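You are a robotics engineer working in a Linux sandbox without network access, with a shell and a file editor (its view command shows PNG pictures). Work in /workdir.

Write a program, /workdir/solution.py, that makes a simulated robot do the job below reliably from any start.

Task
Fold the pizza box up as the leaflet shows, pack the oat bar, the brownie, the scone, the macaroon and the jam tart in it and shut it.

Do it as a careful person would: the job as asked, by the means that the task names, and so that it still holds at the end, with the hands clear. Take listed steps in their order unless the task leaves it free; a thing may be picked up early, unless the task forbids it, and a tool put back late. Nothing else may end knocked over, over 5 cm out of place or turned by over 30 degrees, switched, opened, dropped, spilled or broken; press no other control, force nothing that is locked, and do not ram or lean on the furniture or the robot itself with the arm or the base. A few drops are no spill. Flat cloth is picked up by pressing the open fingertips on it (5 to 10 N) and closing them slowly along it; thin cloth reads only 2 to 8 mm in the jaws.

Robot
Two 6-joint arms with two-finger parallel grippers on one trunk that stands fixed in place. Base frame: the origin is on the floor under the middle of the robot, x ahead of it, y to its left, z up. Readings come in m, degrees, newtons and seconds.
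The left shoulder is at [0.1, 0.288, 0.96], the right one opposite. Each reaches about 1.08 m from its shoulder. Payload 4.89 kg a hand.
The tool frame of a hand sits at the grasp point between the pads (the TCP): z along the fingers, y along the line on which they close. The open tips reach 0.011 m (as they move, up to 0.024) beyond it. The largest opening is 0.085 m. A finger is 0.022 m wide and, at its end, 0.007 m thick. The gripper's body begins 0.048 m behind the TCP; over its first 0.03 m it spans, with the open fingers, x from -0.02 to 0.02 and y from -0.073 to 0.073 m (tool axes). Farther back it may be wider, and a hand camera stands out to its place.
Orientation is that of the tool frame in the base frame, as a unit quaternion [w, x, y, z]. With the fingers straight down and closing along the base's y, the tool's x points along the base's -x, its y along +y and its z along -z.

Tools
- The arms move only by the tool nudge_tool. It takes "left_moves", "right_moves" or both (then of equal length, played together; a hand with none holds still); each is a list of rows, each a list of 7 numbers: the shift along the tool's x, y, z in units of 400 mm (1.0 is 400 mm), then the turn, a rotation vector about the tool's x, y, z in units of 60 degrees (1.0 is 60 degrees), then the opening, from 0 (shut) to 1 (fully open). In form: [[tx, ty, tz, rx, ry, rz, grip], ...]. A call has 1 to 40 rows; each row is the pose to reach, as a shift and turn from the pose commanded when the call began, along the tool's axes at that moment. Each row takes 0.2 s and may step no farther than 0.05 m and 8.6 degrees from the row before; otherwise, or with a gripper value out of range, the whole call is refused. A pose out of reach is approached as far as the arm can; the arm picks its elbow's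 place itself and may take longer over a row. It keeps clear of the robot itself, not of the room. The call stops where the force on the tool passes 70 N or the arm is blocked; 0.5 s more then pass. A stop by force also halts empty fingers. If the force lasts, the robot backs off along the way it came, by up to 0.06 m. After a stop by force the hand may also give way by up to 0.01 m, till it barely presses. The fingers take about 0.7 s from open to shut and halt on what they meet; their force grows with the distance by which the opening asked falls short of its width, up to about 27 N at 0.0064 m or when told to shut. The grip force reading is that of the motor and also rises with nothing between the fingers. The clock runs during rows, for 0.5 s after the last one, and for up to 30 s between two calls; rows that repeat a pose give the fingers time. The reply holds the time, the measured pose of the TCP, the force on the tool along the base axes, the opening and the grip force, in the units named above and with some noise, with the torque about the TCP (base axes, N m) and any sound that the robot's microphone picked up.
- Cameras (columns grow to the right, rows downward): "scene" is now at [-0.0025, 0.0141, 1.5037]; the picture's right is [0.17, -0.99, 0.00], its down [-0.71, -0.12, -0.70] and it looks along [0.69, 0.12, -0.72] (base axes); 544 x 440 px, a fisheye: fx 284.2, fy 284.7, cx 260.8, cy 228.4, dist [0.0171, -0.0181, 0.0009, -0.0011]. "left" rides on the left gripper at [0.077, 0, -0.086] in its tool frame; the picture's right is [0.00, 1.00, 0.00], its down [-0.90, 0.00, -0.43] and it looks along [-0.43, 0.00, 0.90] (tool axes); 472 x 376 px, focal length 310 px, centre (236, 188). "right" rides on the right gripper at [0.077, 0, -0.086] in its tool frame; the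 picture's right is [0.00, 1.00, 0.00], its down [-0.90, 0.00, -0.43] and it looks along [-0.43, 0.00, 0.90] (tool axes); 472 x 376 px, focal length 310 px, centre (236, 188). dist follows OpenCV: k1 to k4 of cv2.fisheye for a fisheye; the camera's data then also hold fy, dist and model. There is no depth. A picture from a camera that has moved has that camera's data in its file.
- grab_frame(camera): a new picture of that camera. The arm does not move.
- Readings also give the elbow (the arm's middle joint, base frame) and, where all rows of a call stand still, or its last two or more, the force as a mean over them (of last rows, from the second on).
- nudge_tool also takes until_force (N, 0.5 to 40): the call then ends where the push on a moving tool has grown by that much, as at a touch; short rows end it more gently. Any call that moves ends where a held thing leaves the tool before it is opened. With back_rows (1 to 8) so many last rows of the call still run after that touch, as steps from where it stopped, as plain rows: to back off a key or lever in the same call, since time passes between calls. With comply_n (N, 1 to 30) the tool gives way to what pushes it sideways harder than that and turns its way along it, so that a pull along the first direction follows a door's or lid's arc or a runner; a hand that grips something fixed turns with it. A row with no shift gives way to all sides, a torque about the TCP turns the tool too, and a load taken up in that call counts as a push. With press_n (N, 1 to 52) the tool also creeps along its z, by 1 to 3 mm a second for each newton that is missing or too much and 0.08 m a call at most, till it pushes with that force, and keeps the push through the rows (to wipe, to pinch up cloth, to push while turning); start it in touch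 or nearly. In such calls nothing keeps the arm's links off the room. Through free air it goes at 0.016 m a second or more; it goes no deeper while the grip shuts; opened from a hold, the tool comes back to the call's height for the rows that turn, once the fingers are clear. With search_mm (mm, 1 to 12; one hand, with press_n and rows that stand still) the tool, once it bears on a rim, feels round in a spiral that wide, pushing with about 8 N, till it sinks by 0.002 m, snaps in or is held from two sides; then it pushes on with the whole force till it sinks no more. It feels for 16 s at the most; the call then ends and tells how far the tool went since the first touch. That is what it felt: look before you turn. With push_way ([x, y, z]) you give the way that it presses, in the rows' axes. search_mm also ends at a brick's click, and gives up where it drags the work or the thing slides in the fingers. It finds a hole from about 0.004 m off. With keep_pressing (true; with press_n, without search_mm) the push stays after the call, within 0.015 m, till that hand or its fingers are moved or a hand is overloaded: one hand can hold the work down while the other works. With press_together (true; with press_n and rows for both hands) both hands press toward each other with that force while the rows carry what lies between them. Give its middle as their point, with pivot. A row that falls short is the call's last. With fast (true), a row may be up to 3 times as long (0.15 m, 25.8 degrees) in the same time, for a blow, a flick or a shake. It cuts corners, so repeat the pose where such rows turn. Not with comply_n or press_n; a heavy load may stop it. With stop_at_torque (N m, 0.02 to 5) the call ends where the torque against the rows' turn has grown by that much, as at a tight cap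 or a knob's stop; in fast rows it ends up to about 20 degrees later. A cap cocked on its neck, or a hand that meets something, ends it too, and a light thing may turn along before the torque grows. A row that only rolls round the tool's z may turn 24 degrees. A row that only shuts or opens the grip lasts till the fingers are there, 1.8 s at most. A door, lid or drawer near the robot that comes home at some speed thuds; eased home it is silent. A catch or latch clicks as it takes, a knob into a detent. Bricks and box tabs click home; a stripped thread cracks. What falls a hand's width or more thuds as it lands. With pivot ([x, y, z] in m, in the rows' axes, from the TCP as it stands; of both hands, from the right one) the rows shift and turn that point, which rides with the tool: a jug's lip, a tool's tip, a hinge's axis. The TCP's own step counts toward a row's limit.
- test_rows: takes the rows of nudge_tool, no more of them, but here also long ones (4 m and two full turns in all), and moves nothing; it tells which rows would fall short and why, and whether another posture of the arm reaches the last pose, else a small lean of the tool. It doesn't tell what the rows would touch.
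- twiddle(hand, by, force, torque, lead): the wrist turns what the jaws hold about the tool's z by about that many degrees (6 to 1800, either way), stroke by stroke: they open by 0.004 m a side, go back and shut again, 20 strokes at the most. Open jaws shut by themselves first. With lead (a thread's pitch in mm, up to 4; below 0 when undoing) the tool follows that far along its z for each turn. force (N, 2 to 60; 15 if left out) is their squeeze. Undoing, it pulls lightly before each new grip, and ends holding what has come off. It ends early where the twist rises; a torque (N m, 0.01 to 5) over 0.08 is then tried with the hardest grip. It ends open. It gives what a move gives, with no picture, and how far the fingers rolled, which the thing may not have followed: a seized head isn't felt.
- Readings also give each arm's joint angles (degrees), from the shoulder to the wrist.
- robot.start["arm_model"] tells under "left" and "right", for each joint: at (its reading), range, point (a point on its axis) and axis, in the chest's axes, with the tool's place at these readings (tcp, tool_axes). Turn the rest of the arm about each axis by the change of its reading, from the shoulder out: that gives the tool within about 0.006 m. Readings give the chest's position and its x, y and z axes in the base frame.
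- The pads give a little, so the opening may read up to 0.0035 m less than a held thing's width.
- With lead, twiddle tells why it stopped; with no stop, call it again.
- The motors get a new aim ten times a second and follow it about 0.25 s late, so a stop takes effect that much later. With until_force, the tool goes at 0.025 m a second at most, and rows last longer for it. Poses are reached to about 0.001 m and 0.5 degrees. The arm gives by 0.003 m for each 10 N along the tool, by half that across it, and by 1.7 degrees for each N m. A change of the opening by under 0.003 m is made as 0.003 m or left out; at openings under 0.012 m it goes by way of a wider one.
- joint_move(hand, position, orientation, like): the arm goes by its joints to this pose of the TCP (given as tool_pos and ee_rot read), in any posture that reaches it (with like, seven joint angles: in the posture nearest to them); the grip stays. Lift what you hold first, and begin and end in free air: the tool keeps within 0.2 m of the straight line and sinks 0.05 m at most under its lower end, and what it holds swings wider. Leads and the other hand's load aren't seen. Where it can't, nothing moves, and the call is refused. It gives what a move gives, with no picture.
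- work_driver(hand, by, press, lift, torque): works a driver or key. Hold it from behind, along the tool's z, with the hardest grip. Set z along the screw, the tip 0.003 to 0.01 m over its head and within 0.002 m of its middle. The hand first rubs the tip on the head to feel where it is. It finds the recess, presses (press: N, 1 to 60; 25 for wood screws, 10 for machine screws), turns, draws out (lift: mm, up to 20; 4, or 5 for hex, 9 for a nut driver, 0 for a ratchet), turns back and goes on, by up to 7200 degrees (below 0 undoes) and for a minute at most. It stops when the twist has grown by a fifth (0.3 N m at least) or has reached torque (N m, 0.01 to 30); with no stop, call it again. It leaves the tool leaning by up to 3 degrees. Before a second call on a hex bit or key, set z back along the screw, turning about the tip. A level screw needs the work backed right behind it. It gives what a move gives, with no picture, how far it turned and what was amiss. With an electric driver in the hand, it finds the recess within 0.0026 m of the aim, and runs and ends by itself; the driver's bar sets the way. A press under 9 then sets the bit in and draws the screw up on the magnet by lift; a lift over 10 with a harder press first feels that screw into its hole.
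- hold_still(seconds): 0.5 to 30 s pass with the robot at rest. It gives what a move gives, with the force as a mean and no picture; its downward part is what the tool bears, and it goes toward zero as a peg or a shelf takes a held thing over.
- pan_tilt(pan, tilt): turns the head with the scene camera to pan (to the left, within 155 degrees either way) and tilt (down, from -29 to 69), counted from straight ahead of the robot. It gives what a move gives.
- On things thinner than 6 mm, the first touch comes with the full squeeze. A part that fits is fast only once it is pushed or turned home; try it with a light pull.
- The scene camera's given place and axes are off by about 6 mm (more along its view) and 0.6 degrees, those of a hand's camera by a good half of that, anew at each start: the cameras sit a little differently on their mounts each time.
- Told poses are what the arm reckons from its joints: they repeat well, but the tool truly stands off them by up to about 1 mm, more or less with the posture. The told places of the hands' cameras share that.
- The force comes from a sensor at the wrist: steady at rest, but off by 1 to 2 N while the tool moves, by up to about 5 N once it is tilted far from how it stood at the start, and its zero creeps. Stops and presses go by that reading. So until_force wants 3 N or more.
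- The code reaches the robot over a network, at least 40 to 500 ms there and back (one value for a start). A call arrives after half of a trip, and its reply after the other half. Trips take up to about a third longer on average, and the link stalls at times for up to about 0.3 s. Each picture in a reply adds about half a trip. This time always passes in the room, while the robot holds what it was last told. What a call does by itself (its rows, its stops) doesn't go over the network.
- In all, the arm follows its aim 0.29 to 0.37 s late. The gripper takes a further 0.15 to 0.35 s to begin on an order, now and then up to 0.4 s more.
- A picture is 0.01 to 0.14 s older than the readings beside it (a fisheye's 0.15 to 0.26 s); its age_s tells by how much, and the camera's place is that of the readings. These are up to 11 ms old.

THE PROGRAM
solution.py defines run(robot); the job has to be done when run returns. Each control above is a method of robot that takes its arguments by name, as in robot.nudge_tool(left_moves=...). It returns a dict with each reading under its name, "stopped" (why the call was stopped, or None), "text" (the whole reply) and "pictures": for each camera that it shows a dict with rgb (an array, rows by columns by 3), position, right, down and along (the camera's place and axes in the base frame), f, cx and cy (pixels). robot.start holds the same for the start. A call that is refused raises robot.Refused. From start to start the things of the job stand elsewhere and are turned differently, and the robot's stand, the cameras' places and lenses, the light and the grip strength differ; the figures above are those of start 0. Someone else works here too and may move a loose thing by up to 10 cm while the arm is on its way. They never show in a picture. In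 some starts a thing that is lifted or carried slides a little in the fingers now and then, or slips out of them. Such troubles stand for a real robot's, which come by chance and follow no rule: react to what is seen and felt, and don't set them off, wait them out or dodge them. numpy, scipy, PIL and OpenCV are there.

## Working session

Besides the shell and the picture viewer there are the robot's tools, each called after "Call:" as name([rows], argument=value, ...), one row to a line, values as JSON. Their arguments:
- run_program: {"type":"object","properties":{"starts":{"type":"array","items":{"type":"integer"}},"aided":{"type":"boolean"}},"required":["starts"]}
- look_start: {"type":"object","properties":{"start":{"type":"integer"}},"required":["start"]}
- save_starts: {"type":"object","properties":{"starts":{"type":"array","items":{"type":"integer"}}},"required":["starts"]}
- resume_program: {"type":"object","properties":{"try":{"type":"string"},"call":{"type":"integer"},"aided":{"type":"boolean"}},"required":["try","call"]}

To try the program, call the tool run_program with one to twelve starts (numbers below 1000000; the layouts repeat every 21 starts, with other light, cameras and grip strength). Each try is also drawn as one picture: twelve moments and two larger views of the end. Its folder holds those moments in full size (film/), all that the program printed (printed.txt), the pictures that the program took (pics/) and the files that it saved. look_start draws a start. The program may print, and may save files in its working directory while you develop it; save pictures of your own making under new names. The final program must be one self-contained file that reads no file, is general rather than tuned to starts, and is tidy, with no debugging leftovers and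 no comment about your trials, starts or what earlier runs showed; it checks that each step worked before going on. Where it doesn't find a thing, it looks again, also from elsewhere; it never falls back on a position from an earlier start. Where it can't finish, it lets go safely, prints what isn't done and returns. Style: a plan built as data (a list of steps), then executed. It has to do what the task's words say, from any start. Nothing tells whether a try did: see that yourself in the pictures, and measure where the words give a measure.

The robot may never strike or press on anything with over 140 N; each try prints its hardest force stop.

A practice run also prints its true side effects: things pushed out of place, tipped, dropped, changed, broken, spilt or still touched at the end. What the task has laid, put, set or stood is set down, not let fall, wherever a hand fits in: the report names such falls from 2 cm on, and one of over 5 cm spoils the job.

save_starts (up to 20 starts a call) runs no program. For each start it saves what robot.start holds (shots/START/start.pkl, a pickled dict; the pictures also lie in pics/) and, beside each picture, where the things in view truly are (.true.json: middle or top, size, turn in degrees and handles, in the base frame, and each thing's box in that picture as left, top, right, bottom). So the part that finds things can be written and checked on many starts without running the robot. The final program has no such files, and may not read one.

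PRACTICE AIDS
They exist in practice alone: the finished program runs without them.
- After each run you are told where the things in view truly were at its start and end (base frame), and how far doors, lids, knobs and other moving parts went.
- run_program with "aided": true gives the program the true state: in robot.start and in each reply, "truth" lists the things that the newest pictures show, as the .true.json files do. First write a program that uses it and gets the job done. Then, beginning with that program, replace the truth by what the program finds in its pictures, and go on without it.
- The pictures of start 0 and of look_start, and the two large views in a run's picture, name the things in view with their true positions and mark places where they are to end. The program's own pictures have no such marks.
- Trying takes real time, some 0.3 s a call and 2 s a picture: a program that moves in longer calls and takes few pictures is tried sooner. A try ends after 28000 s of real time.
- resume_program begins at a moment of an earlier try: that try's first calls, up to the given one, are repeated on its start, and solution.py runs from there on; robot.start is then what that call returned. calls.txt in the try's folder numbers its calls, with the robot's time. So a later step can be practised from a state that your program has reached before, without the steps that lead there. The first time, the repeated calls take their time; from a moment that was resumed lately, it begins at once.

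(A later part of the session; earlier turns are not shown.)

```bash
cd /workdir && ./build.sh && cat src/a_core.py src/b_model.py
```

```text
import contextlib
import functools
import itertools
import math
from typing import NamedTuple

import cv2
import numpy as np
from scipy.ndimage import uniform_filter1d
from scipy.spatial.transform import Rotation

X, Y, Z = np.eye(3)
HANDS = ("left", "right")
OTHER = {"left": "right", "right": "left"}
TABLE_HEIGHT = 0.74     # of a usual table; the first guess for looking and feeling
TABLE_LENGTH = 1.18     # of a usual table; how far it is taken to go on where an arm hides its end


class Failed(Exception):
    """A step did not do what it should."""


class Blocked(Failed):
    """An arm met something, or would have."""


class NoWay(Failed):
    """No route was found that keeps clear of everything."""


class OutOfReach(Failed):
    """No way was found to do a stroke."""


class Slipped(Failed):
    """What was carried has left the fingers."""


# ---------------------------------------------------------------- geometry

def unit(v):
    v = np.asarray(v, float)
    return v / math.sqrt(v @ v)


def cross(a, b):
    return np.array([a[1] * b[2] - a[2] * b[1], a[2] * b[0] - a[0] * b[2], a[0] * b[1] - a[1] * b[0]])


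def level(v):
    return unit([v[0], v[1], 0.0])


def turn(axis, degrees):
    return cv2.Rodrigues(unit(axis) * math.radians(degrees))[0]


def swing(u, w, degrees):
    """The pair u, w turned so that u goes toward w."""
    c, s = math.cos(math.radians(degrees)), math.sin(math.radians(degrees))
    return u * c + w * s, w * c - u * s


def axes(z, x):
    """Tool axes with the fingers along z and the camera as near to the side x as can be."""
    z = unit(z)
    x = unit(x - z * (x @ z))
    return np.stack([x, cross(z, x), z], 1)


def leaning(toward, degrees):
    """Direction of the fingers when the wrist leans from the upright toward a side."""
    return -swing(Z, toward, degrees)[0]


def degrees_between(A, B):
    return math.degrees(Rotation.from_matrix(A.T @ B).magnitude())


class Pose(NamedTuple):
    p: np.ndarray
    R: np.ndarray
    grip: float = 0.0

    def shifted(self, by):
        return Pose(self.p + by, self.R, self.grip)

    def opened(self, grip):
        return Pose(self.p, self.R, grip)


class Block(NamedTuple):
    centre: np.ndarray
    R: np.ndarray
    half: np.ndarray
    rounding: float = 0.0


# ---------------------------------------------------------------- the arms' shape

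SHOULDER = {"left": np.array([0.06, 0.42, 0.96]), "right": np.array([0.06, -0.42, 0.96])}
MIRROR = {"left": -1.0, "right": 1.0}
UPPER_ARM, FOREARM, STROKE = 0.425, 0.392, 0.085
ROLL_LIMIT = 168
FINGER_BALLS = 8


def tip_depth(grip):
    return 0.024 - 0.013 * grip ** 2.6


def tip_corners(R, grip=0.0):
    """Corners of the fingertips, seen from the TCP."""
    inner = STROKE / 2 * grip
    ys = (-inner - 0.007, -inner, inner, inner + 0.007)
    return np.array([[x, y, tip_depth(grip)] for x in (-0.011, 0.011) for y in ys]) @ R.T


def tip_reach(R, way, grip=0.0):
    return float((tip_corners(R, grip) @ way).max())


def arm_joints(hand, p, z):
    """Places of the arm's joints and the wrist's axis for a tool at p along z; None if out of reach."""
    s = MIRROR[hand]
    flange = p - 0.242 * z
    out = flange - SHOULDER[hand]
    spread = math.hypot(out[0], out[1])
    if spread < 0.22:
        return None
    ahead, side = swing(X, Y, math.degrees(math.atan2(out[1], out[0]) - s * math.asin(0.134 / spread)))
    axis = cross(z, side)
    if axis @ axis < 0.1:
        return None
    axis = unit(axis)
    wrist = flange - 0.1 * axis
    forearm_end = wrist - s * 0.127 * side
    far, high = (forearm_end - SHOULDER[hand]) @ ahead, forearm_end[2] - SHOULDER[hand][2]
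    bend = (far * far + high * high - UPPER_ARM ** 2 - FOREARM ** 2) / (2 * UPPER_ARM * FOREARM)
    if not -0.925 < bend < 0.965:
        return None
    pitch = math.atan2(far, high) - math.atan2(FOREARM * math.sqrt(1 - bend * bend), UPPER_ARM + FOREARM * bend)
    shoulder = SHOULDER[hand] + s * 0.138 * side
    elbow = shoulder + UPPER_ARM * (math.sin(pitch) * ahead + math.cos(pitch) * Z)
    return np.array([shoulder, elbow, elbow - s * 0.131 * side, forearm_end, wrist, flange]), axis


def roll_of(hand, pose):
    """Angle of the last joint; None if the pose is out of reach."""
    arm = arm_joints(hand, pose.p, pose.R[:, 2])
    if arm is None:
        return None
    x, z = pose.R[:, 0], pose.R[:, 2]
    return math.degrees(math.atan2(x @ cross(arm[1], z), -x @ arm[1]))


def rolled_pose(hand, p, z, roll, grip):
    arm = arm_joints(hand, p, z)
    return arm and Pose(p, axes(z, swing(-arm[1], cross(arm[1], z), roll)[0]), grip)


def hand_balls(grip):
    """Balls (x, y, z, radius) that cover the gripper, in tool axes; the fingers' ends come first."""
    w, t = STROKE / 2 * grip, tip_depth(grip)
    fingers, links = [], []
    for s in (-1, 1):
        knuckle = np.array([0, s * (w + 0.017), t - 0.051])
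        crank = np.array([0, s * (0.055 + 0.007 * grip), -0.064 - 0.024 * grip])
        fingers += [(x, s * (w + 0.0035), t - 0.004, 0.005) for x in (-0.007, 0.007)]
        fingers += [(0, s * (w + 0.005), t - 0.016, 0.011), (0, s * (w + 0.008), t - 0.033, 0.012)]
        links += [(*knuckle, 0.018), (*((knuckle + crank) / 2 + s * 0.004 * Y), 0.016), (*crank, 0.014),
                  (0, s * 0.022, -0.083, 0.026)]
    body = [(0, 0, -0.068, 0.028), (0.077, 0, -0.086, 0.021), (0.052, 0, -0.1, 0.013), (-0.042, 0, -0.088, 0.025)]
    body += [(0, 0, z, 0.041) for z in (-0.115, -0.15, -0.185, -0.22)]
    return np.array(fingers + links + body)


def link_balls():
    """Each ball of the arm as a mix of its joints' places, and the balls' radii."""
    mix, radii, joint = [], [], np.eye(6)
    for k, (count, radius) in enumerate(((7, 0.06), (2, 0.062), (9, 0.045), (4, 0.045), (3, 0.045))):
        mix += [joint[k] * (1 - t) + joint[k + 1] * t for t in np.linspace(0, 1, count)]
        radii += [radius] * count
    caps = [1.2 * joint[4] - 0.2 * joint[5], 1.12 * joint[3] - 0.12 * joint[4]]
    return np.array(mix + caps), np.array(radii + [0.043, 0.045])


LINK_MIX, LINK_RADII = link_balls()


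def balls(hand, pose):
    """Balls that cover the gripper and the arm; None if the pose is out of reach."""
    arm = arm_joints(hand, pose.p, pose.R[:, 2])
    if arm is None:
        return None
    gripper = hand_balls(pose.grip)
    gripper[:, :3] = pose.p + gripper[:, :3] @ pose.R.T
    return np.vstack([gripper, np.c_[LINK_MIX @ arm[0], LINK_RADII]])


def ball_gap(A, B):
    square = (A[:, :3] ** 2).sum(1)[:, None] + (B[:, :3] ** 2).sum(1) - 2 * A[:, :3] @ B[:, :3].T
    a, b = (radii + 0.004 * (radii > 0.042) for radii in (A[:, 3], B[:, 3]))
    return float((np.sqrt(np.maximum(square, 0)) - a[:, None] - b).min())


def block_gap(A, blocks):
    if not blocks:
        return 1.0
    centre, R, half, rounding = (np.array(part) for part in zip(*blocks))
    out = np.abs((A[None, :, :3] - centre[:, None]) @ R) - half[:, None]
    distance = np.linalg.norm(np.maximum(out, 0), axis=2) + np.minimum(out.max(2), 0)
    return float((distance - rounding[:, None] - A[:, 3]).min())


# ---------------------------------------------------------------- driving the robot

class Rig:
    """Turns poses in the base frame into the robot's relative rows and keeps the last readings."""

    def __init__(self, robot):
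        self.robot = robot
        self.reading = robot.start
        self.offset = {hand: np.zeros(3) for hand in HANDS}
        self.aim = {hand: self.measured(hand, min(1.0, self.width(hand) / STROKE)) for hand in HANDS}
        self.trail = {hand: [] for hand in HANDS}
        self.clicks = 0

    def measured(self, hand, grip=0.0):
        w, x, y, z = self.reading[hand + "_ee_rot"]
        return Pose(self.place(hand), Rotation.from_quat([x, y, z, w]).as_matrix(), grip)

    def place(self, hand):
        return np.array(self.reading[hand + "_tool_pos"], float) + self.offset[hand]

    def correct(self, hand, offset):
        """Note by how much a tool stands off the place that its arm tells."""
        self.aim[hand] = self.aim[hand].shifted(offset - self.offset[hand])
        self.offset[hand] = offset

    def force(self, hand):
        return np.array(self.reading[hand + "_force"], float)

    def width(self, hand):
        return self.reading[hand + "_gripper_width"]

    def tip_height(self, hand):
        now = self.measured(hand)
        return now.p[2] - tip_reach(now.R, -Z, self.aim[hand].grip)

    def settle(self, hand):
        """In free air: take over the measured pose if stops or presses have shifted the commanded one."""
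        aim = self.aim[hand]
        now = self.measured(hand, aim.grip)
        if np.linalg.norm(now.p - aim.p) > 0.0012 or degrees_between(now.R, aim.R) > 0.7:
            self.aim[hand] = now

    def take(self, reply):
        self.reading = reply
        self.clicks += sum(line.count("click") for line in reply["text"].splitlines() if line.startswith("heard"))

    def rows(self, hand, poses):
        origin = self.aim[hand]
        return [[*(origin.R.T @ (p - origin.p) / 0.4).tolist(),
                 *(Rotation.from_matrix(origin.R.T @ R).as_rotvec(degrees=True) / 60).tolist(), float(grip)]
                for p, R, grip in poses]

    def move_both(self, ways):
        """Take both hands, in step, through poses that lie close together."""
        self.take(self.robot.nudge_tool(**{hand + "_moves": self.rows(hand, poses) for hand, poses in ways.items()}))
        for hand, poses in ways.items():
            self.aim[hand] = self.measured(hand, poses[-1].grip) if self.reading["stopped"] else poses[-1]
            self.trail[hand] += poses
        if self.reading["stopped"]:
            raise Failed(f"the hands were stopped: {self.reading['stopped']}")

    def move(self, hand, poses, step=0.04, dwell=0, check=None, **options):
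        """Go through the poses in straight lines. Returns whether a touch that was asked for ended it.
        With check, the grip stays as it is, and check is called whenever the load seems to have left it."""
        rows, last = [], self.aim[hand]
        for pose in poses:
            twist = Rotation.from_matrix(last.R.T @ pose.R).as_rotvec()
            count = max(1, math.ceil(np.linalg.norm(pose.p - last.p) / step - 1e-6),
                        math.ceil(math.degrees(np.linalg.norm(twist)) / 8.2))
            grip = self.aim[hand].grip if check else pose.grip
            rows += [Pose(last.p + (pose.p - last.p) * t, last.R @ cv2.Rodrigues(twist * t)[0], grip)
                     for t in np.arange(1, count + 1) / count]
            last = pose
        rows += rows[-1:] * dwell
        for first in range(0, len(rows), 40):
            part = rows[first:first + 40]
            self.take(self.robot.nudge_tool(**{hand + "_moves": self.rows(hand, part)}, **options))
            why = self.reading["stopped"] or ("out of reach" in self.reading["text"] and "out of reach")
            if not why:
                self.aim[hand] = part[-1]
                self.trail[hand] += part
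                continue
            reached = min(range(len(part)), key=lambda k: np.linalg.norm(part[k].p - self.place(hand)))
            self.aim[hand] = now = self.measured(hand, part[reached].grip)
            self.trail[hand] += part[:reached]
            if "left the tool" in why:
                if check:
                    check()
                return self.move(hand, rows[first + reached:], step, check=check, **options)
            if "limit" in why:
                self.aim[OTHER[hand]] = self.measured(OTHER[hand], self.aim[OTHER[hand]].grip)
            if "blocked" in why or "reach" in why:
                raise Blocked(f"the {hand} hand was stopped: {why}")
            if "until_force" in options and "limit" not in why:
                self.aim[hand] = Pose(now.p, part[-1].R, now.grip)
                return True
            raise Failed(f"the {hand} hand was stopped: {why}")
        return False

    def shift(self, hand, by, **options):
        return self.move(hand, [self.aim[hand].shifted(by)], **options)

    def grip(self, hand, opening, **options):
        self.move(hand, [self.aim[hand].opened(opening)], **options)

    def feels_load(self, hand):
        """Whether the fingers press on something."""
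        for _ in range(3):
            self.wait(0.5)
            say("grip force", self.reading[hand + "_finger_force"])
            if self.reading[hand + "_finger_force"] > 0.6:
                return True
        return False

    def press(self, hand, newtons, rows=8, **options):
        push_way = (self.aim[hand].R.T @ -Z).tolist()
        self.move(hand, [self.aim[hand]] * rows, press_n=newtons, push_way=push_way, **options)

    def wait(self, seconds):
        self.take(self.robot.hold_still(seconds=seconds))

    def picture(self, camera):
        """A picture taken once arm and head have come to rest."""
        self.wait(0.6)
        return self.robot.grab_frame(camera=camera)["pictures"][camera]

    def back_out(self, hand, height):
        """Go back along the way the hand came until it is at this height."""
        if self.aim[hand].p[2] < height:
            way = list(itertools.takewhile(lambda pose: pose.p[2] < height, reversed(self.trail[hand])))
            self.move(hand, way[:120], step=0.02)
            self.shift(hand, max(height - self.aim[hand].p[2], 0) * Z, step=0.02)

# ---------------------------------------------------------------- the carton

CARD = 0.003
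KEEPS = 0.59     # the share of a fold that stays once the card has sprung back


class Panel(NamedTuple):
    parent: str
    crease: tuple      # middle of the crease on the flat blank
    outward: tuple
    outline: tuple     # corners as (along the crease, away from it)

    @property
    def length(self):
        return max(out for _, out in self.outline)


def both_ends(*half):
    return tuple(half) + tuple((-along, out) for along, out in reversed(half))


def carton_panels():
    """The blank: x leads away from the robot, y toward the front wall. Along a crease is outward turned left."""
    panels = {
        "base": Panel("", (0, -0.0965), (0, 1), both_ends((0.0915, 0), (0.0915, 0.193))),
        "front wall": Panel("base", (0, 0.0965), (0, 1), both_ends((0.0925, 0), (0.0925, 0.05))),
        "wall top": Panel("front wall", (0, 0.1465), (0, 1), both_ends((0.088, 0), (0.088, 0.007))),
        "inner wall": Panel("wall top", (0, 0.1535), (0, 1), both_ends((0.088, 0), (0.085, 0.047))),
        "back wall": Panel("", (0, -0.0965), (0, -1), both_ends((0.0925, 0), (0.0925, 0.05))),
        "lid": Panel("back wall", (0, -0.1465), (0, -1), both_ends((0.087, 0), (0.087, 0.183))),
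        "flap": Panel("lid", (0, -0.3295), (0, -1), both_ends((0.081, 0), (0.069, 0.041))),
    }
    wing = ((-0.084, 0), (-0.0685, 0.0413), (0.038, 0.0413), (0.066, 0.027), (0.079, 0.014), (0.085, 0))
    for name, s in (("near", -1), ("far", 1)):
        side = f"{name} side"
        panels[side] = Panel("base", (s * 0.0915, 0), (s, 0), both_ends((0.093, 0), (0.093, 0.05)))
        panels[f"{name} wing"] = Panel("lid", (s * 0.087, -0.238), (s, 0), tuple((s * a, b) for a, b in wing))
        for end, e, length in (("front", 1, 0.059), ("back", -1, 0.058)):
            ear = ((-0.0225, 0), (-0.0225, length), (0.0125, length), (0.0225, length - 0.019), (0.0225, 0))
            panels[f"{name} {end} ear"] = Panel(side, (s * 0.117, e * 0.093), (0, e),
                                                tuple((-s * e * a, b) for a, b in ear))
    return panels


PANELS = carton_panels()


class Carton:
    """Where the carton lies and how far each crease is folded."""

    def __init__(self, centre, yaw, angles=None):
        self.centre, self.yaw = np.array(centre, float), yaw
        self.angles = {**dict.fromkeys(PANELS, 0.0), **(angles or {})}
        self.x, self.y = swing(X, Y, yaw)
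        self.frames = {}

    def at(self, x, y, z=0.0):
        return self.centre + x * self.x + y * self.y + z * Z

    def contains(self, point):
        return max(abs((point - self.centre) @ self.x), abs((point - self.centre) @ self.y)) < 0.092

    def folded(self, angles):
        return Carton(self.centre, self.yaw, {**self.angles, **angles})

    def placed(self, centre, yaw):
        return Carton(centre, yaw, self.angles)

    def frame(self, name):
        """Rotation and shift that take points of the flat blank to where this panel has them."""
        if not name:
            return np.stack([self.x, self.y, Z], 1), self.at(0, 0, CARD / 2)
        if name not in self.frames:
            panel = PANELS[name]
            R, t = self.frame(panel.parent)
            fold = turn(cross((*panel.outward, 0), Z), self.angles[name])
            pivot = np.array([*panel.crease, 0])
            self.frames[name] = R @ fold, t + R @ (pivot - fold @ pivot)
        return self.frames[name]

    def crease(self, name, along=0.0):
        """A point on a crease, the way its panel points while unfolded, and the way it folds."""
        panel = PANELS[name]
        R, t = self.frame(panel.parent)
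        out, inner = R @ (*panel.outward, 0), R[:, 2]
        return t + R @ (*panel.crease, 0) + along * cross(inner, out), out, inner

    def plate(self, name):
        """The middle of a panel's crease and its axes: along the crease, away from it, to its inner face."""
        point, out, inner = self.crease(name)
        away, face = swing(out, inner, self.angles[name])
        return point, cross(inner, out), away, face

    def corners(self, name):
        point, along, away, _ = self.plate(name)
        return point + np.array(PANELS[name].outline) @ [along, away]

    def blocks(self, without=()):
        """The panels that stand off the table."""
        found = []
        for name, panel in PANELS.items():
            point, along, away, face = self.plate(name)
            middle = point + away * panel.length / 2
            if name not in without and middle[2] > self.centre[2] + CARD:
                half = (max(abs(a) for a, _ in panel.outline), panel.length / 2, CARD / 2)
                found.append(Block(middle, np.stack([along, away, face], 1), np.array(half)))
        return found


def either(name, *angles):
    return [{name: angle} for angle in angles]


def with_children(name):
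    return [name] + [n for child, panel in PANELS.items() if panel.parent == name for n in with_children(child)]
```

```bash
cd /workdir && cat src/b_sight.py
```

```text
# ---------------------------------------------------------------- pictures

class View:
    """A picture, its camera, and the balls of the arms that may hide things from it."""

    def __init__(self, name, picture, arms, mount):
        self.name, self.lens, self.arms = name, picture, arms
        self.shape = np.array(picture["rgb"].shape[:2])
        self.white = None
        self.mount(mount)

    def rgb(self):
        return cv2.GaussianBlur(np.asarray(self.lens["rgb"], np.float32), (0, 0), 0.6)

    def palest(self):
        rgb = self.rgb[::4, ::4].reshape(-1, 3)
        return np.median(rgb[rgb[:, 2] >= np.percentile(rgb[:, 2], 90)], 0)

    def shades(self):
        return np.dstack([tint(self.rgb) / 0.09, np.log(self.rgb[..., 1] + 8) / 0.4])

    def looks(self):
        """Hue and the log of colourfulness, which glare leaves alone, the log of brightness, and the grain."""
        r, g, b = cv2.split((cv2.GaussianBlur(self.rgb, (0, 0), 0.8) + 4) / (np.float32(self.white) + 4))
        blue = np.log(self.rgb[..., 2] + 4)
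        grain = cv2.GaussianBlur(np.minimum(np.abs(blue - cv2.GaussianBlur(blue, (0, 0), 2.5)), 0.08), (0, 0), 2)
        return np.dstack([np.degrees(np.arctan2(g - b, r - g)), np.log(np.hypot(g - b, r - g) + 1e-4), np.log(g), grain])

    def mount(self, error):
        """Correct the camera's told place by a shift and a turn in its own axes, and by its arm's level offset."""
        told = np.stack([self.lens[key] for key in ("right", "down", "along")], 1)
        self.place = self.lens["position"] + told @ error[:3] + (*error[6:], 0)
        self.R = told @ cv2.Rodrigues(np.array(error[3:6]))[0]

    def pixels(self, points):
        seen, lens = (points - self.place) @ self.R, self.lens
        if lens.get("model") == "fisheye":
            aside = np.hypot(seen[..., 0], seen[..., 1]) + 1e-9
            angle = np.arctan2(aside, seen[..., 2])
            scale = angle * np.polyval([*lens["dist"][::-1], 1], angle ** 2) / aside
        else:
            scale = 1 / np.maximum(seen[..., 2], 1e-3)
        return seen[..., :2] * scale[..., None] * [lens["f"], lens.get("fy", lens["f"])] + [lens["cx"], lens["cy"]]

    def at(self, pixels, layers=None):
        flat = pixels.reshape(len(pixels), -1, 2).astype(np.float32)
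        layers = self.rgb if layers is None else layers
        return cv2.remap(layers, flat, None, cv2.INTER_LINEAR).reshape(pixels.shape[:-1] + layers.shape[2:])

    def sees(self, points):
        pixels = self.pixels(points)
        inside = ((pixels > 3) & (pixels < self.shape[::-1] - 4)).all(-1)
        return inside & in_sight(self.place, self.R[:, 2], points, self.arms)


def in_sight(eye, along, points, arms):
    """Whether points lie ahead of an eye with no ball of the arms in between."""
    rays = (points - eye).astype(np.float32)
    length = np.linalg.norm(rays, axis=-1)
    rays /= length[..., None]
    free = rays @ along > 0.55
    for *centre, radius in arms:
        to = centre - eye
        if to @ to > (radius + 0.02) ** 2:
            ahead = rays @ to
            free &= (ahead < math.sqrt(to @ to - (radius * 1.1) ** 2)) | (ahead > length)
    return free


def grid(centre, x, half, pitch):
    """Points of a level raster: rows run along x, columns to its left."""
    rows, columns = (np.arange(-round(h / pitch), round(h / pitch) + 1) * pitch for h in half)
    return centre + rows[:, None, None] * x + columns[None, :, None] * cross(Z, x)


def tint(rgb):
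    """How much more red than green and green than blue a colour has, whatever its brightness."""
    return -np.diff(np.log(rgb + 8), axis=-1)


def stencil(polygons, shape):
    mask = np.zeros(shape, np.uint8)
    for polygon in polygons:
        cv2.fillConvexPoly(mask, cv2.convexHull(np.round(np.clip(polygon, -3e3, 3e3) * 16).astype(np.int32)), 1, shift=4)
    return mask


def grown(mask, cells):
    size = 2 * abs(cells) + 1
    change = cv2.dilate if cells > 0 else cv2.erode
    return change(mask.astype(np.uint8), cv2.getStructuringElement(cv2.MORPH_ELLIPSE, (size, size))) > 0


def shadows(carton, eye):
    """Each panel as it covers the table when seen from the eye."""
    return [eye + (c - eye) * ((carton.centre[2] - eye[2]) / (c[:, 2:] - eye[2])) for c in map(carton.corners, PANELS)]


def covered(carton, eye, points):
    """The cells of a raster that the carton covers."""
    steps = np.stack([points[0, 1] - points[0, 0], points[1, 0] - points[0, 0]], 1)
    return stencil([(c - points[0, 0]) @ steps / (steps[:, 0] @ steps[:, 0]) for c in shadows(carton, eye)], points.shape[:2])


# ---------------------------------------------------------------- finding the carton

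def search_carton(view, guess, reach, turns):
    """The place within reach of a guess where the carton's outline covers card and has none around it, with a score."""
    pitch = 0.005
    points = grid(guess.centre, X, (reach + 0.43, reach + 0.43), pitch)
    rgb, seen = view.at(view.pixels(points)), view.sees(points)
    brightness = np.percentile(rgb[seen][:, 1], 85) if seen.any() else 1.0
    card = (np.clip((rgb[..., 1] - rgb[..., 2]) / brightness, 0, 0.3) - 0.13) * seen
    patch, best = grid(guess.centre, X, (0.43, 0.43), pitch), (-1.0, guess)
    for yaw in guess.yaw + turns:
        inside = covered(guess.placed(guess.centre, yaw), view.place, patch) > 0
        ring = grown(inside, 6) & ~inside
        weights = inside / inside.sum() - ring / ring.sum()
        scores = cv2.matchTemplate(card.astype(np.float32), weights.astype(np.float32), cv2.TM_CCORR)
        row, column = np.unravel_index(scores.argmax(), scores.shape)
        if scores[row, column] > best[0]:
            best = (scores[row, column], guess.placed(points[row + len(patch) // 2, column + len(patch) // 2], yaw))
    return best


def outline_marks():
    """Points along the panels' edges, except at the tabs: panel, place (along, away) and the edge's direction."""
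    marks = []
    for k, panel in enumerate(PANELS.values()):
        corners = np.array(panel.outline)
        for a, b in zip(corners, np.roll(corners, -1, 0)):
            length = np.linalg.norm(b - a)
            count = int(length / 0.006)
            marks += [(k, *(a + (b - a) * t / count), *(b - a) / length) for t in range(1, count)]
    return np.array([mark for mark in marks if mark[0] != list(PANELS).index("inner wall") or not 0.032 < abs(mark[1]) < 0.07])


MARKS = outline_marks()


def marks_of(marks, names):
    """Which marks lie on these panels or on those that hang from them."""
    return np.isin(marks[:, 0], [list(PANELS).index(n) for name in names for n in with_children(name)])


def mark_places(carton, marks):
    """Each mark's place, the direction of its edge and the normal of its panel."""
    point, along, away, face = np.array([carton.plate(name) for name in PANELS])[marks[:, 0].astype(int)].transpose(1, 0, 2)
    return point + marks[:, 1:2] * along + marks[:, 2:3] * away, marks[:, 3:4] * along + marks[:, 4:5] * away, face


def contour(carton, view):
    """The marks on the carton's contour in a view, which face of the card shows there, and the contour's normals."""
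    faces = [[carton.corners(name) + s * CARD / 2 * carton.plate(name)[3] for s in (-1, 1)] for name in PANELS]
    mask = stencil([2 * view.pixels(np.vstack(both)) for both in faces], 2 * view.shape)
    points, edge, face = mark_places(carton, MARKS)
    pixels = view.pixels(points)
    normals = (view.pixels(points + 0.001 * edge) - pixels) @ [[0, 1], [-1, 0]]
    normals /= np.linalg.norm(normals, axis=1)[:, None] + 1e-9
    thickness = view.pixels(points + CARD / 2 * face) - pixels
    found = []
    for normal in (normals, -normals):
        side = np.sign((thickness * normal).sum(1))
        probes = (pixels + side[:, None] * thickness)[:, None] + normal[:, None] * np.array([-4, 1.2, 3, 6])[:, None]
        filled = cv2.remap(mask, 2 * probes.astype(np.float32), None, cv2.INTER_NEAREST)
        found.append(np.c_[MARKS, side, normal][(filled == [1, 0, 0, 0]).all(1) & view.sees(points)])
    return np.vstack(found)


def contour_pixels(carton, view, marks):
    points, _, face = mark_places(carton, marks)
    return view.pixels(points + marks[:, 5:6] * face * CARD / 2)


def card_edges(view, pixels, normals, reach):
    """How far along each normal the card gives way to the table; nan where it doesn't."""
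    steps = np.arange(-reach - 2.5, reach + 3, 0.5)
    rgb = view.at(pixels[:, None] + steps[:, None] * normals[:, None])
    brown = rgb[..., 0] - rgb[..., 2]
    hue = tint(rgb).sum(-1)
    inner, outer = np.s_[:, :-10], np.s_[:, 10:]
    likely = (hue[inner] - hue[outer] > 0.25) & (rgb[..., 2][outer] > 1.15 * rgb[..., 2][inner])
    fall = (brown[:, 3:-7] - brown[:, 7:-3]) / (np.maximum(brown[inner], 0) + 10)
    best = (fall * likely * (1 - 0.3 * np.abs(steps[5:-5]) / reach)).argmax(1)
    rows = np.arange(len(pixels))
    window = brown[rows[:, None], best[:, None] + np.arange(11)]
    share = np.clip((window - window[:, -1:]) / np.maximum(window[:, :1] - window[:, -1:], 1), 0, 1)
    return np.where(likely[rows, best] & (fall[rows, best] > 0.15), steps[best] + 0.5 * share.sum(1) - 0.25, np.nan)


def fit_carton(carton, views, play, mounts=None, height_play=1e-6):
    """Fit the carton's contour to the views. play tells how far panels may be off, in degrees. If mounts are
    given, they are fitted too. Returns the carton and, for each view, the marks it should show and which it does."""
    names, cameras = list(play), sorted({view.name for view in views}) if mounts else []
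    spread = [0.02, 0.02, height_play, 3.0, *play.values()]
    for camera in cameras:
        spread += [0.006] * 3 + [0.008] * 3 + [1e-6] * 2 if camera == "scene" else [0.003] * 3 + [0.005] * 3 + [0.0012] * 2
    spread = np.array(spread)

    def model(state):
        values = state * spread
        for view in views if mounts else ():
            mounts[view.name] = values[4 + len(names):].reshape(-1, 8)[cameras.index(view.name)]
            view.mount(mounts[view.name])
        bent = {name: carton.angles[name] + change for name, change in zip(names, values[4:])}
        return Carton(carton.centre + values[:3], carton.yaw + values[3], {**carton.angles, **bent})

    state = np.zeros(len(spread))
    for reach in (28, 16, 10, 6, 4, 3):
        now, matches = model(state), []
        for view in views:
            marks = contour(now, view)
            if len(marks):
                pixels = contour_pixels(now, view, marks)
                offsets = card_edges(view, pixels, marks[:, 6:], min(reach, 6) if view.name == "scene" else reach)
                matches.append((view, marks, (pixels * marks[:, 6:]).sum(1) + offsets))
        if not matches:
            return carton, []

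        def misses(state):
            now = model(state)
            return np.concatenate([(contour_pixels(now, view, marks) * marks[:, 6:]).sum(1) - target
                                   for view, marks, target in matches])

        miss = misses(state)
        slopes = np.stack([(misses(state + 0.01 * e) - miss) / 0.01 for e in np.eye(len(state))], 1)
        found, change = np.isfinite(miss), np.zeros(len(state))
        for scale in np.geomspace(reach, reach / 5, 6):
            weights = 0.5 / (1 + ((miss[found] + slopes[found] @ change) / scale) ** 2) ** 2
            weighted = slopes[found].T * weights
            change = -np.linalg.solve(weighted @ slopes[found] + np.eye(len(state)), weighted @ miss[found] + state)
        state = state + change
    good = np.split(np.abs(np.nan_to_num(misses(state), nan=9)) < 1.5, np.cumsum([len(m[1]) for m in matches]))
    return model(state), [(view, marks, hits) for (view, marks, _), hits in zip(matches, good)]


# ---------------------------------------------------------------- finding the table and the board

class Table(NamedTuple):
    """The table top: its front edge's right end, the level direction away from that edge, its length and depth."""
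    corner: np.ndarray
    inward: np.ndarray
    length: float
    depth: float

    @property
    def R(self):
        return np.stack([self.inward, cross(Z, self.inward), Z], 1)

    def local(self, points):
        return (points - self.corner) @ self.R

    def block(self, low, high):
        low, high = np.array(low), np.array(high)
        return Block(self.corner + self.R @ (low + high) / 2, self.R, (high - low) / 2)


def bare_table(view, carton, points):
    """The cells of a raster that look like the table around the carton."""
    rgb, seen = view.at(view.pixels(points)), view.sees(points)
    card = covered(carton, view.place, points)
    around = rgb[grown(card, 10) & ~grown(card, 3) & seen]
    around = around[around[:, 2] >= np.median(around[:, 2])]
    colour = np.median(around, 0)
    off = np.abs(tint(cv2.blur(rgb, (3, 3))) - tint(colour))
    return grown(grown(seen & (off < [0.065, 0.11]).all(-1) & (rgb[..., 1] > 0.62 * colour[1]), -1), 1), card, seen


def find_table(view, carton):
    pitch = 0.004
    points = grid(carton.centre, carton.x, (0.6, 0.9), pitch)
    bare, card, seen = bare_table(view, carton, points)
    rim = points[1:][bare[1:] & ~bare[:-1] & (grown(seen, -3) & ~grown(card, 3))[1:]] - carton.centre
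    best = (0, None)
    for yaw in np.arange(-45, 45, 0.5):
        depth = rim @ swing(carton.x, carton.y, yaw)[0]
        counts = np.convolve(np.histogram(depth, np.arange(-0.4, 0.0, pitch))[0], np.ones(3), "same")
        if counts.max() > best[0]:
            best = (counts.max(), rim[np.abs(depth + 0.4 - (counts.argmax() + 0.5) * pitch) < 0.01])
    if best[0] < 0.15 / pitch:
        raise Failed("the table's edge was not found")
    middle = best[1].mean(0)
    inward = unit(cross(np.linalg.svd(best[1] - middle, full_matrices=False)[2][0], Z))
    inward *= -np.sign(inward @ middle)
    front = Table(carton.centre + middle - inward * pitch / 2, inward, 0.0, 0.0)
    strip = grid(front.corner, inward, (0.016, 0.9), pitch)
    cells = np.rint((strip - points[0, 0]) @ np.stack([carton.x, carton.y], 1) / pitch).astype(int)
    cells = tuple(np.clip(cells[..., k], 0, bare.shape[k] - 1) for k in (0, 1))
    edge = (bare[cells][-1] & ~bare[cells][0]) | card[cells].any(0)
    edge = np.flatnonzero(np.convolve(edge, np.ones(7), "same") == 7)
    lacking = max(round(TABLE_LENGTH / pitch) - np.ptp(edge) - 6, 0)
    hidden = np.r_[~grown(seen, -3)[cells].all(0)[:edge.min() - 4][::-1][:lacking], False].argmin()
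    right, left = (np.array([edge.min() - 3 - hidden, edge.max() + 3]) - strip.shape[1] // 2) * pitch
    depth, along, _ = front.local(points[bare]).T
    far = np.percentile(depth[(along > left - 0.2) & (along < left)], 99.5)
    table = Table(front.corner + right * front.R[:, 1], inward, left - right, far)
    depth, along, _ = table.local(np.zeros(3))
    if depth > -0.2 or not 0 < along < table.length:
        raise Failed("the table was not found in front of the robot")
    return table


def find_leaflet(view, carton, table):
    """The block behind the blank in which the leaflet stands, wide enough for all that hides the wall there."""
    along = np.arange(0.05, table.length - 0.05, 0.005)
    behind = table.corner + np.array([[(table.depth + d, a, 0) for a in along] for d in np.arange(0.02, 0.1, 0.01)]) @ table.R.T
    pink = tint(view.at(view.pixels(behind))) @ [1, -1]
    other = np.median(pink, 0) < np.median(pink[:, -30:]) - 0.06
    other = along[np.convolve(other | ~view.sees(behind).all(0), np.ones(9), "same") > 7]
    foot = max(table.depth - 0.13, *(table.local(carton.corners(name))[:, 0].max() for name in PANELS))
    return table.block((foot, other.min(initial=table.length / 2) - 0.02, 0), (table.depth, other.max(initial=0.1) + 0.02, 0.32))


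def find_board(view, carton, table):
    """The block that the serving board and the pastries on it take up."""
    pitch = 0.004
    points = grid(table.corner + table.R @ (table.depth / 2, table.length / 2, 0) + 0.008 * Z, table.inward,
                  (table.depth / 2 - 0.005, table.length / 2 - 0.005), pitch)
    rgb = view.at(view.pixels(points))
    bare, card, seen = bare_table(view, carton, points)
    colour = np.median(rgb[bare], 0)
    wood = seen & ~grown(card, 2) & (rgb[..., 2] < 0.55 * colour[2]) & (tint(rgb)[..., 0] > tint(colour)[0] + 0.15)
    count, labels, stats, _ = cv2.connectedComponentsWithStats(grown(grown(grown(wood, 2), -5), 3).astype(np.uint8))
    if count < 2 or stats[1:, 4].max() * pitch ** 2 < 0.02:
        raise Failed("the serving board was not found")
    centre, size, yaw = cv2.minAreaRect(points[labels == 1 + stats[1:, 4].argmax()][:, :2].astype(np.float32))
    return Block(np.array([*centre, table.corner[2] + 0.018]), turn(Z, yaw), np.array([*size, 0.036]) / 2 + pitch / 2)
```

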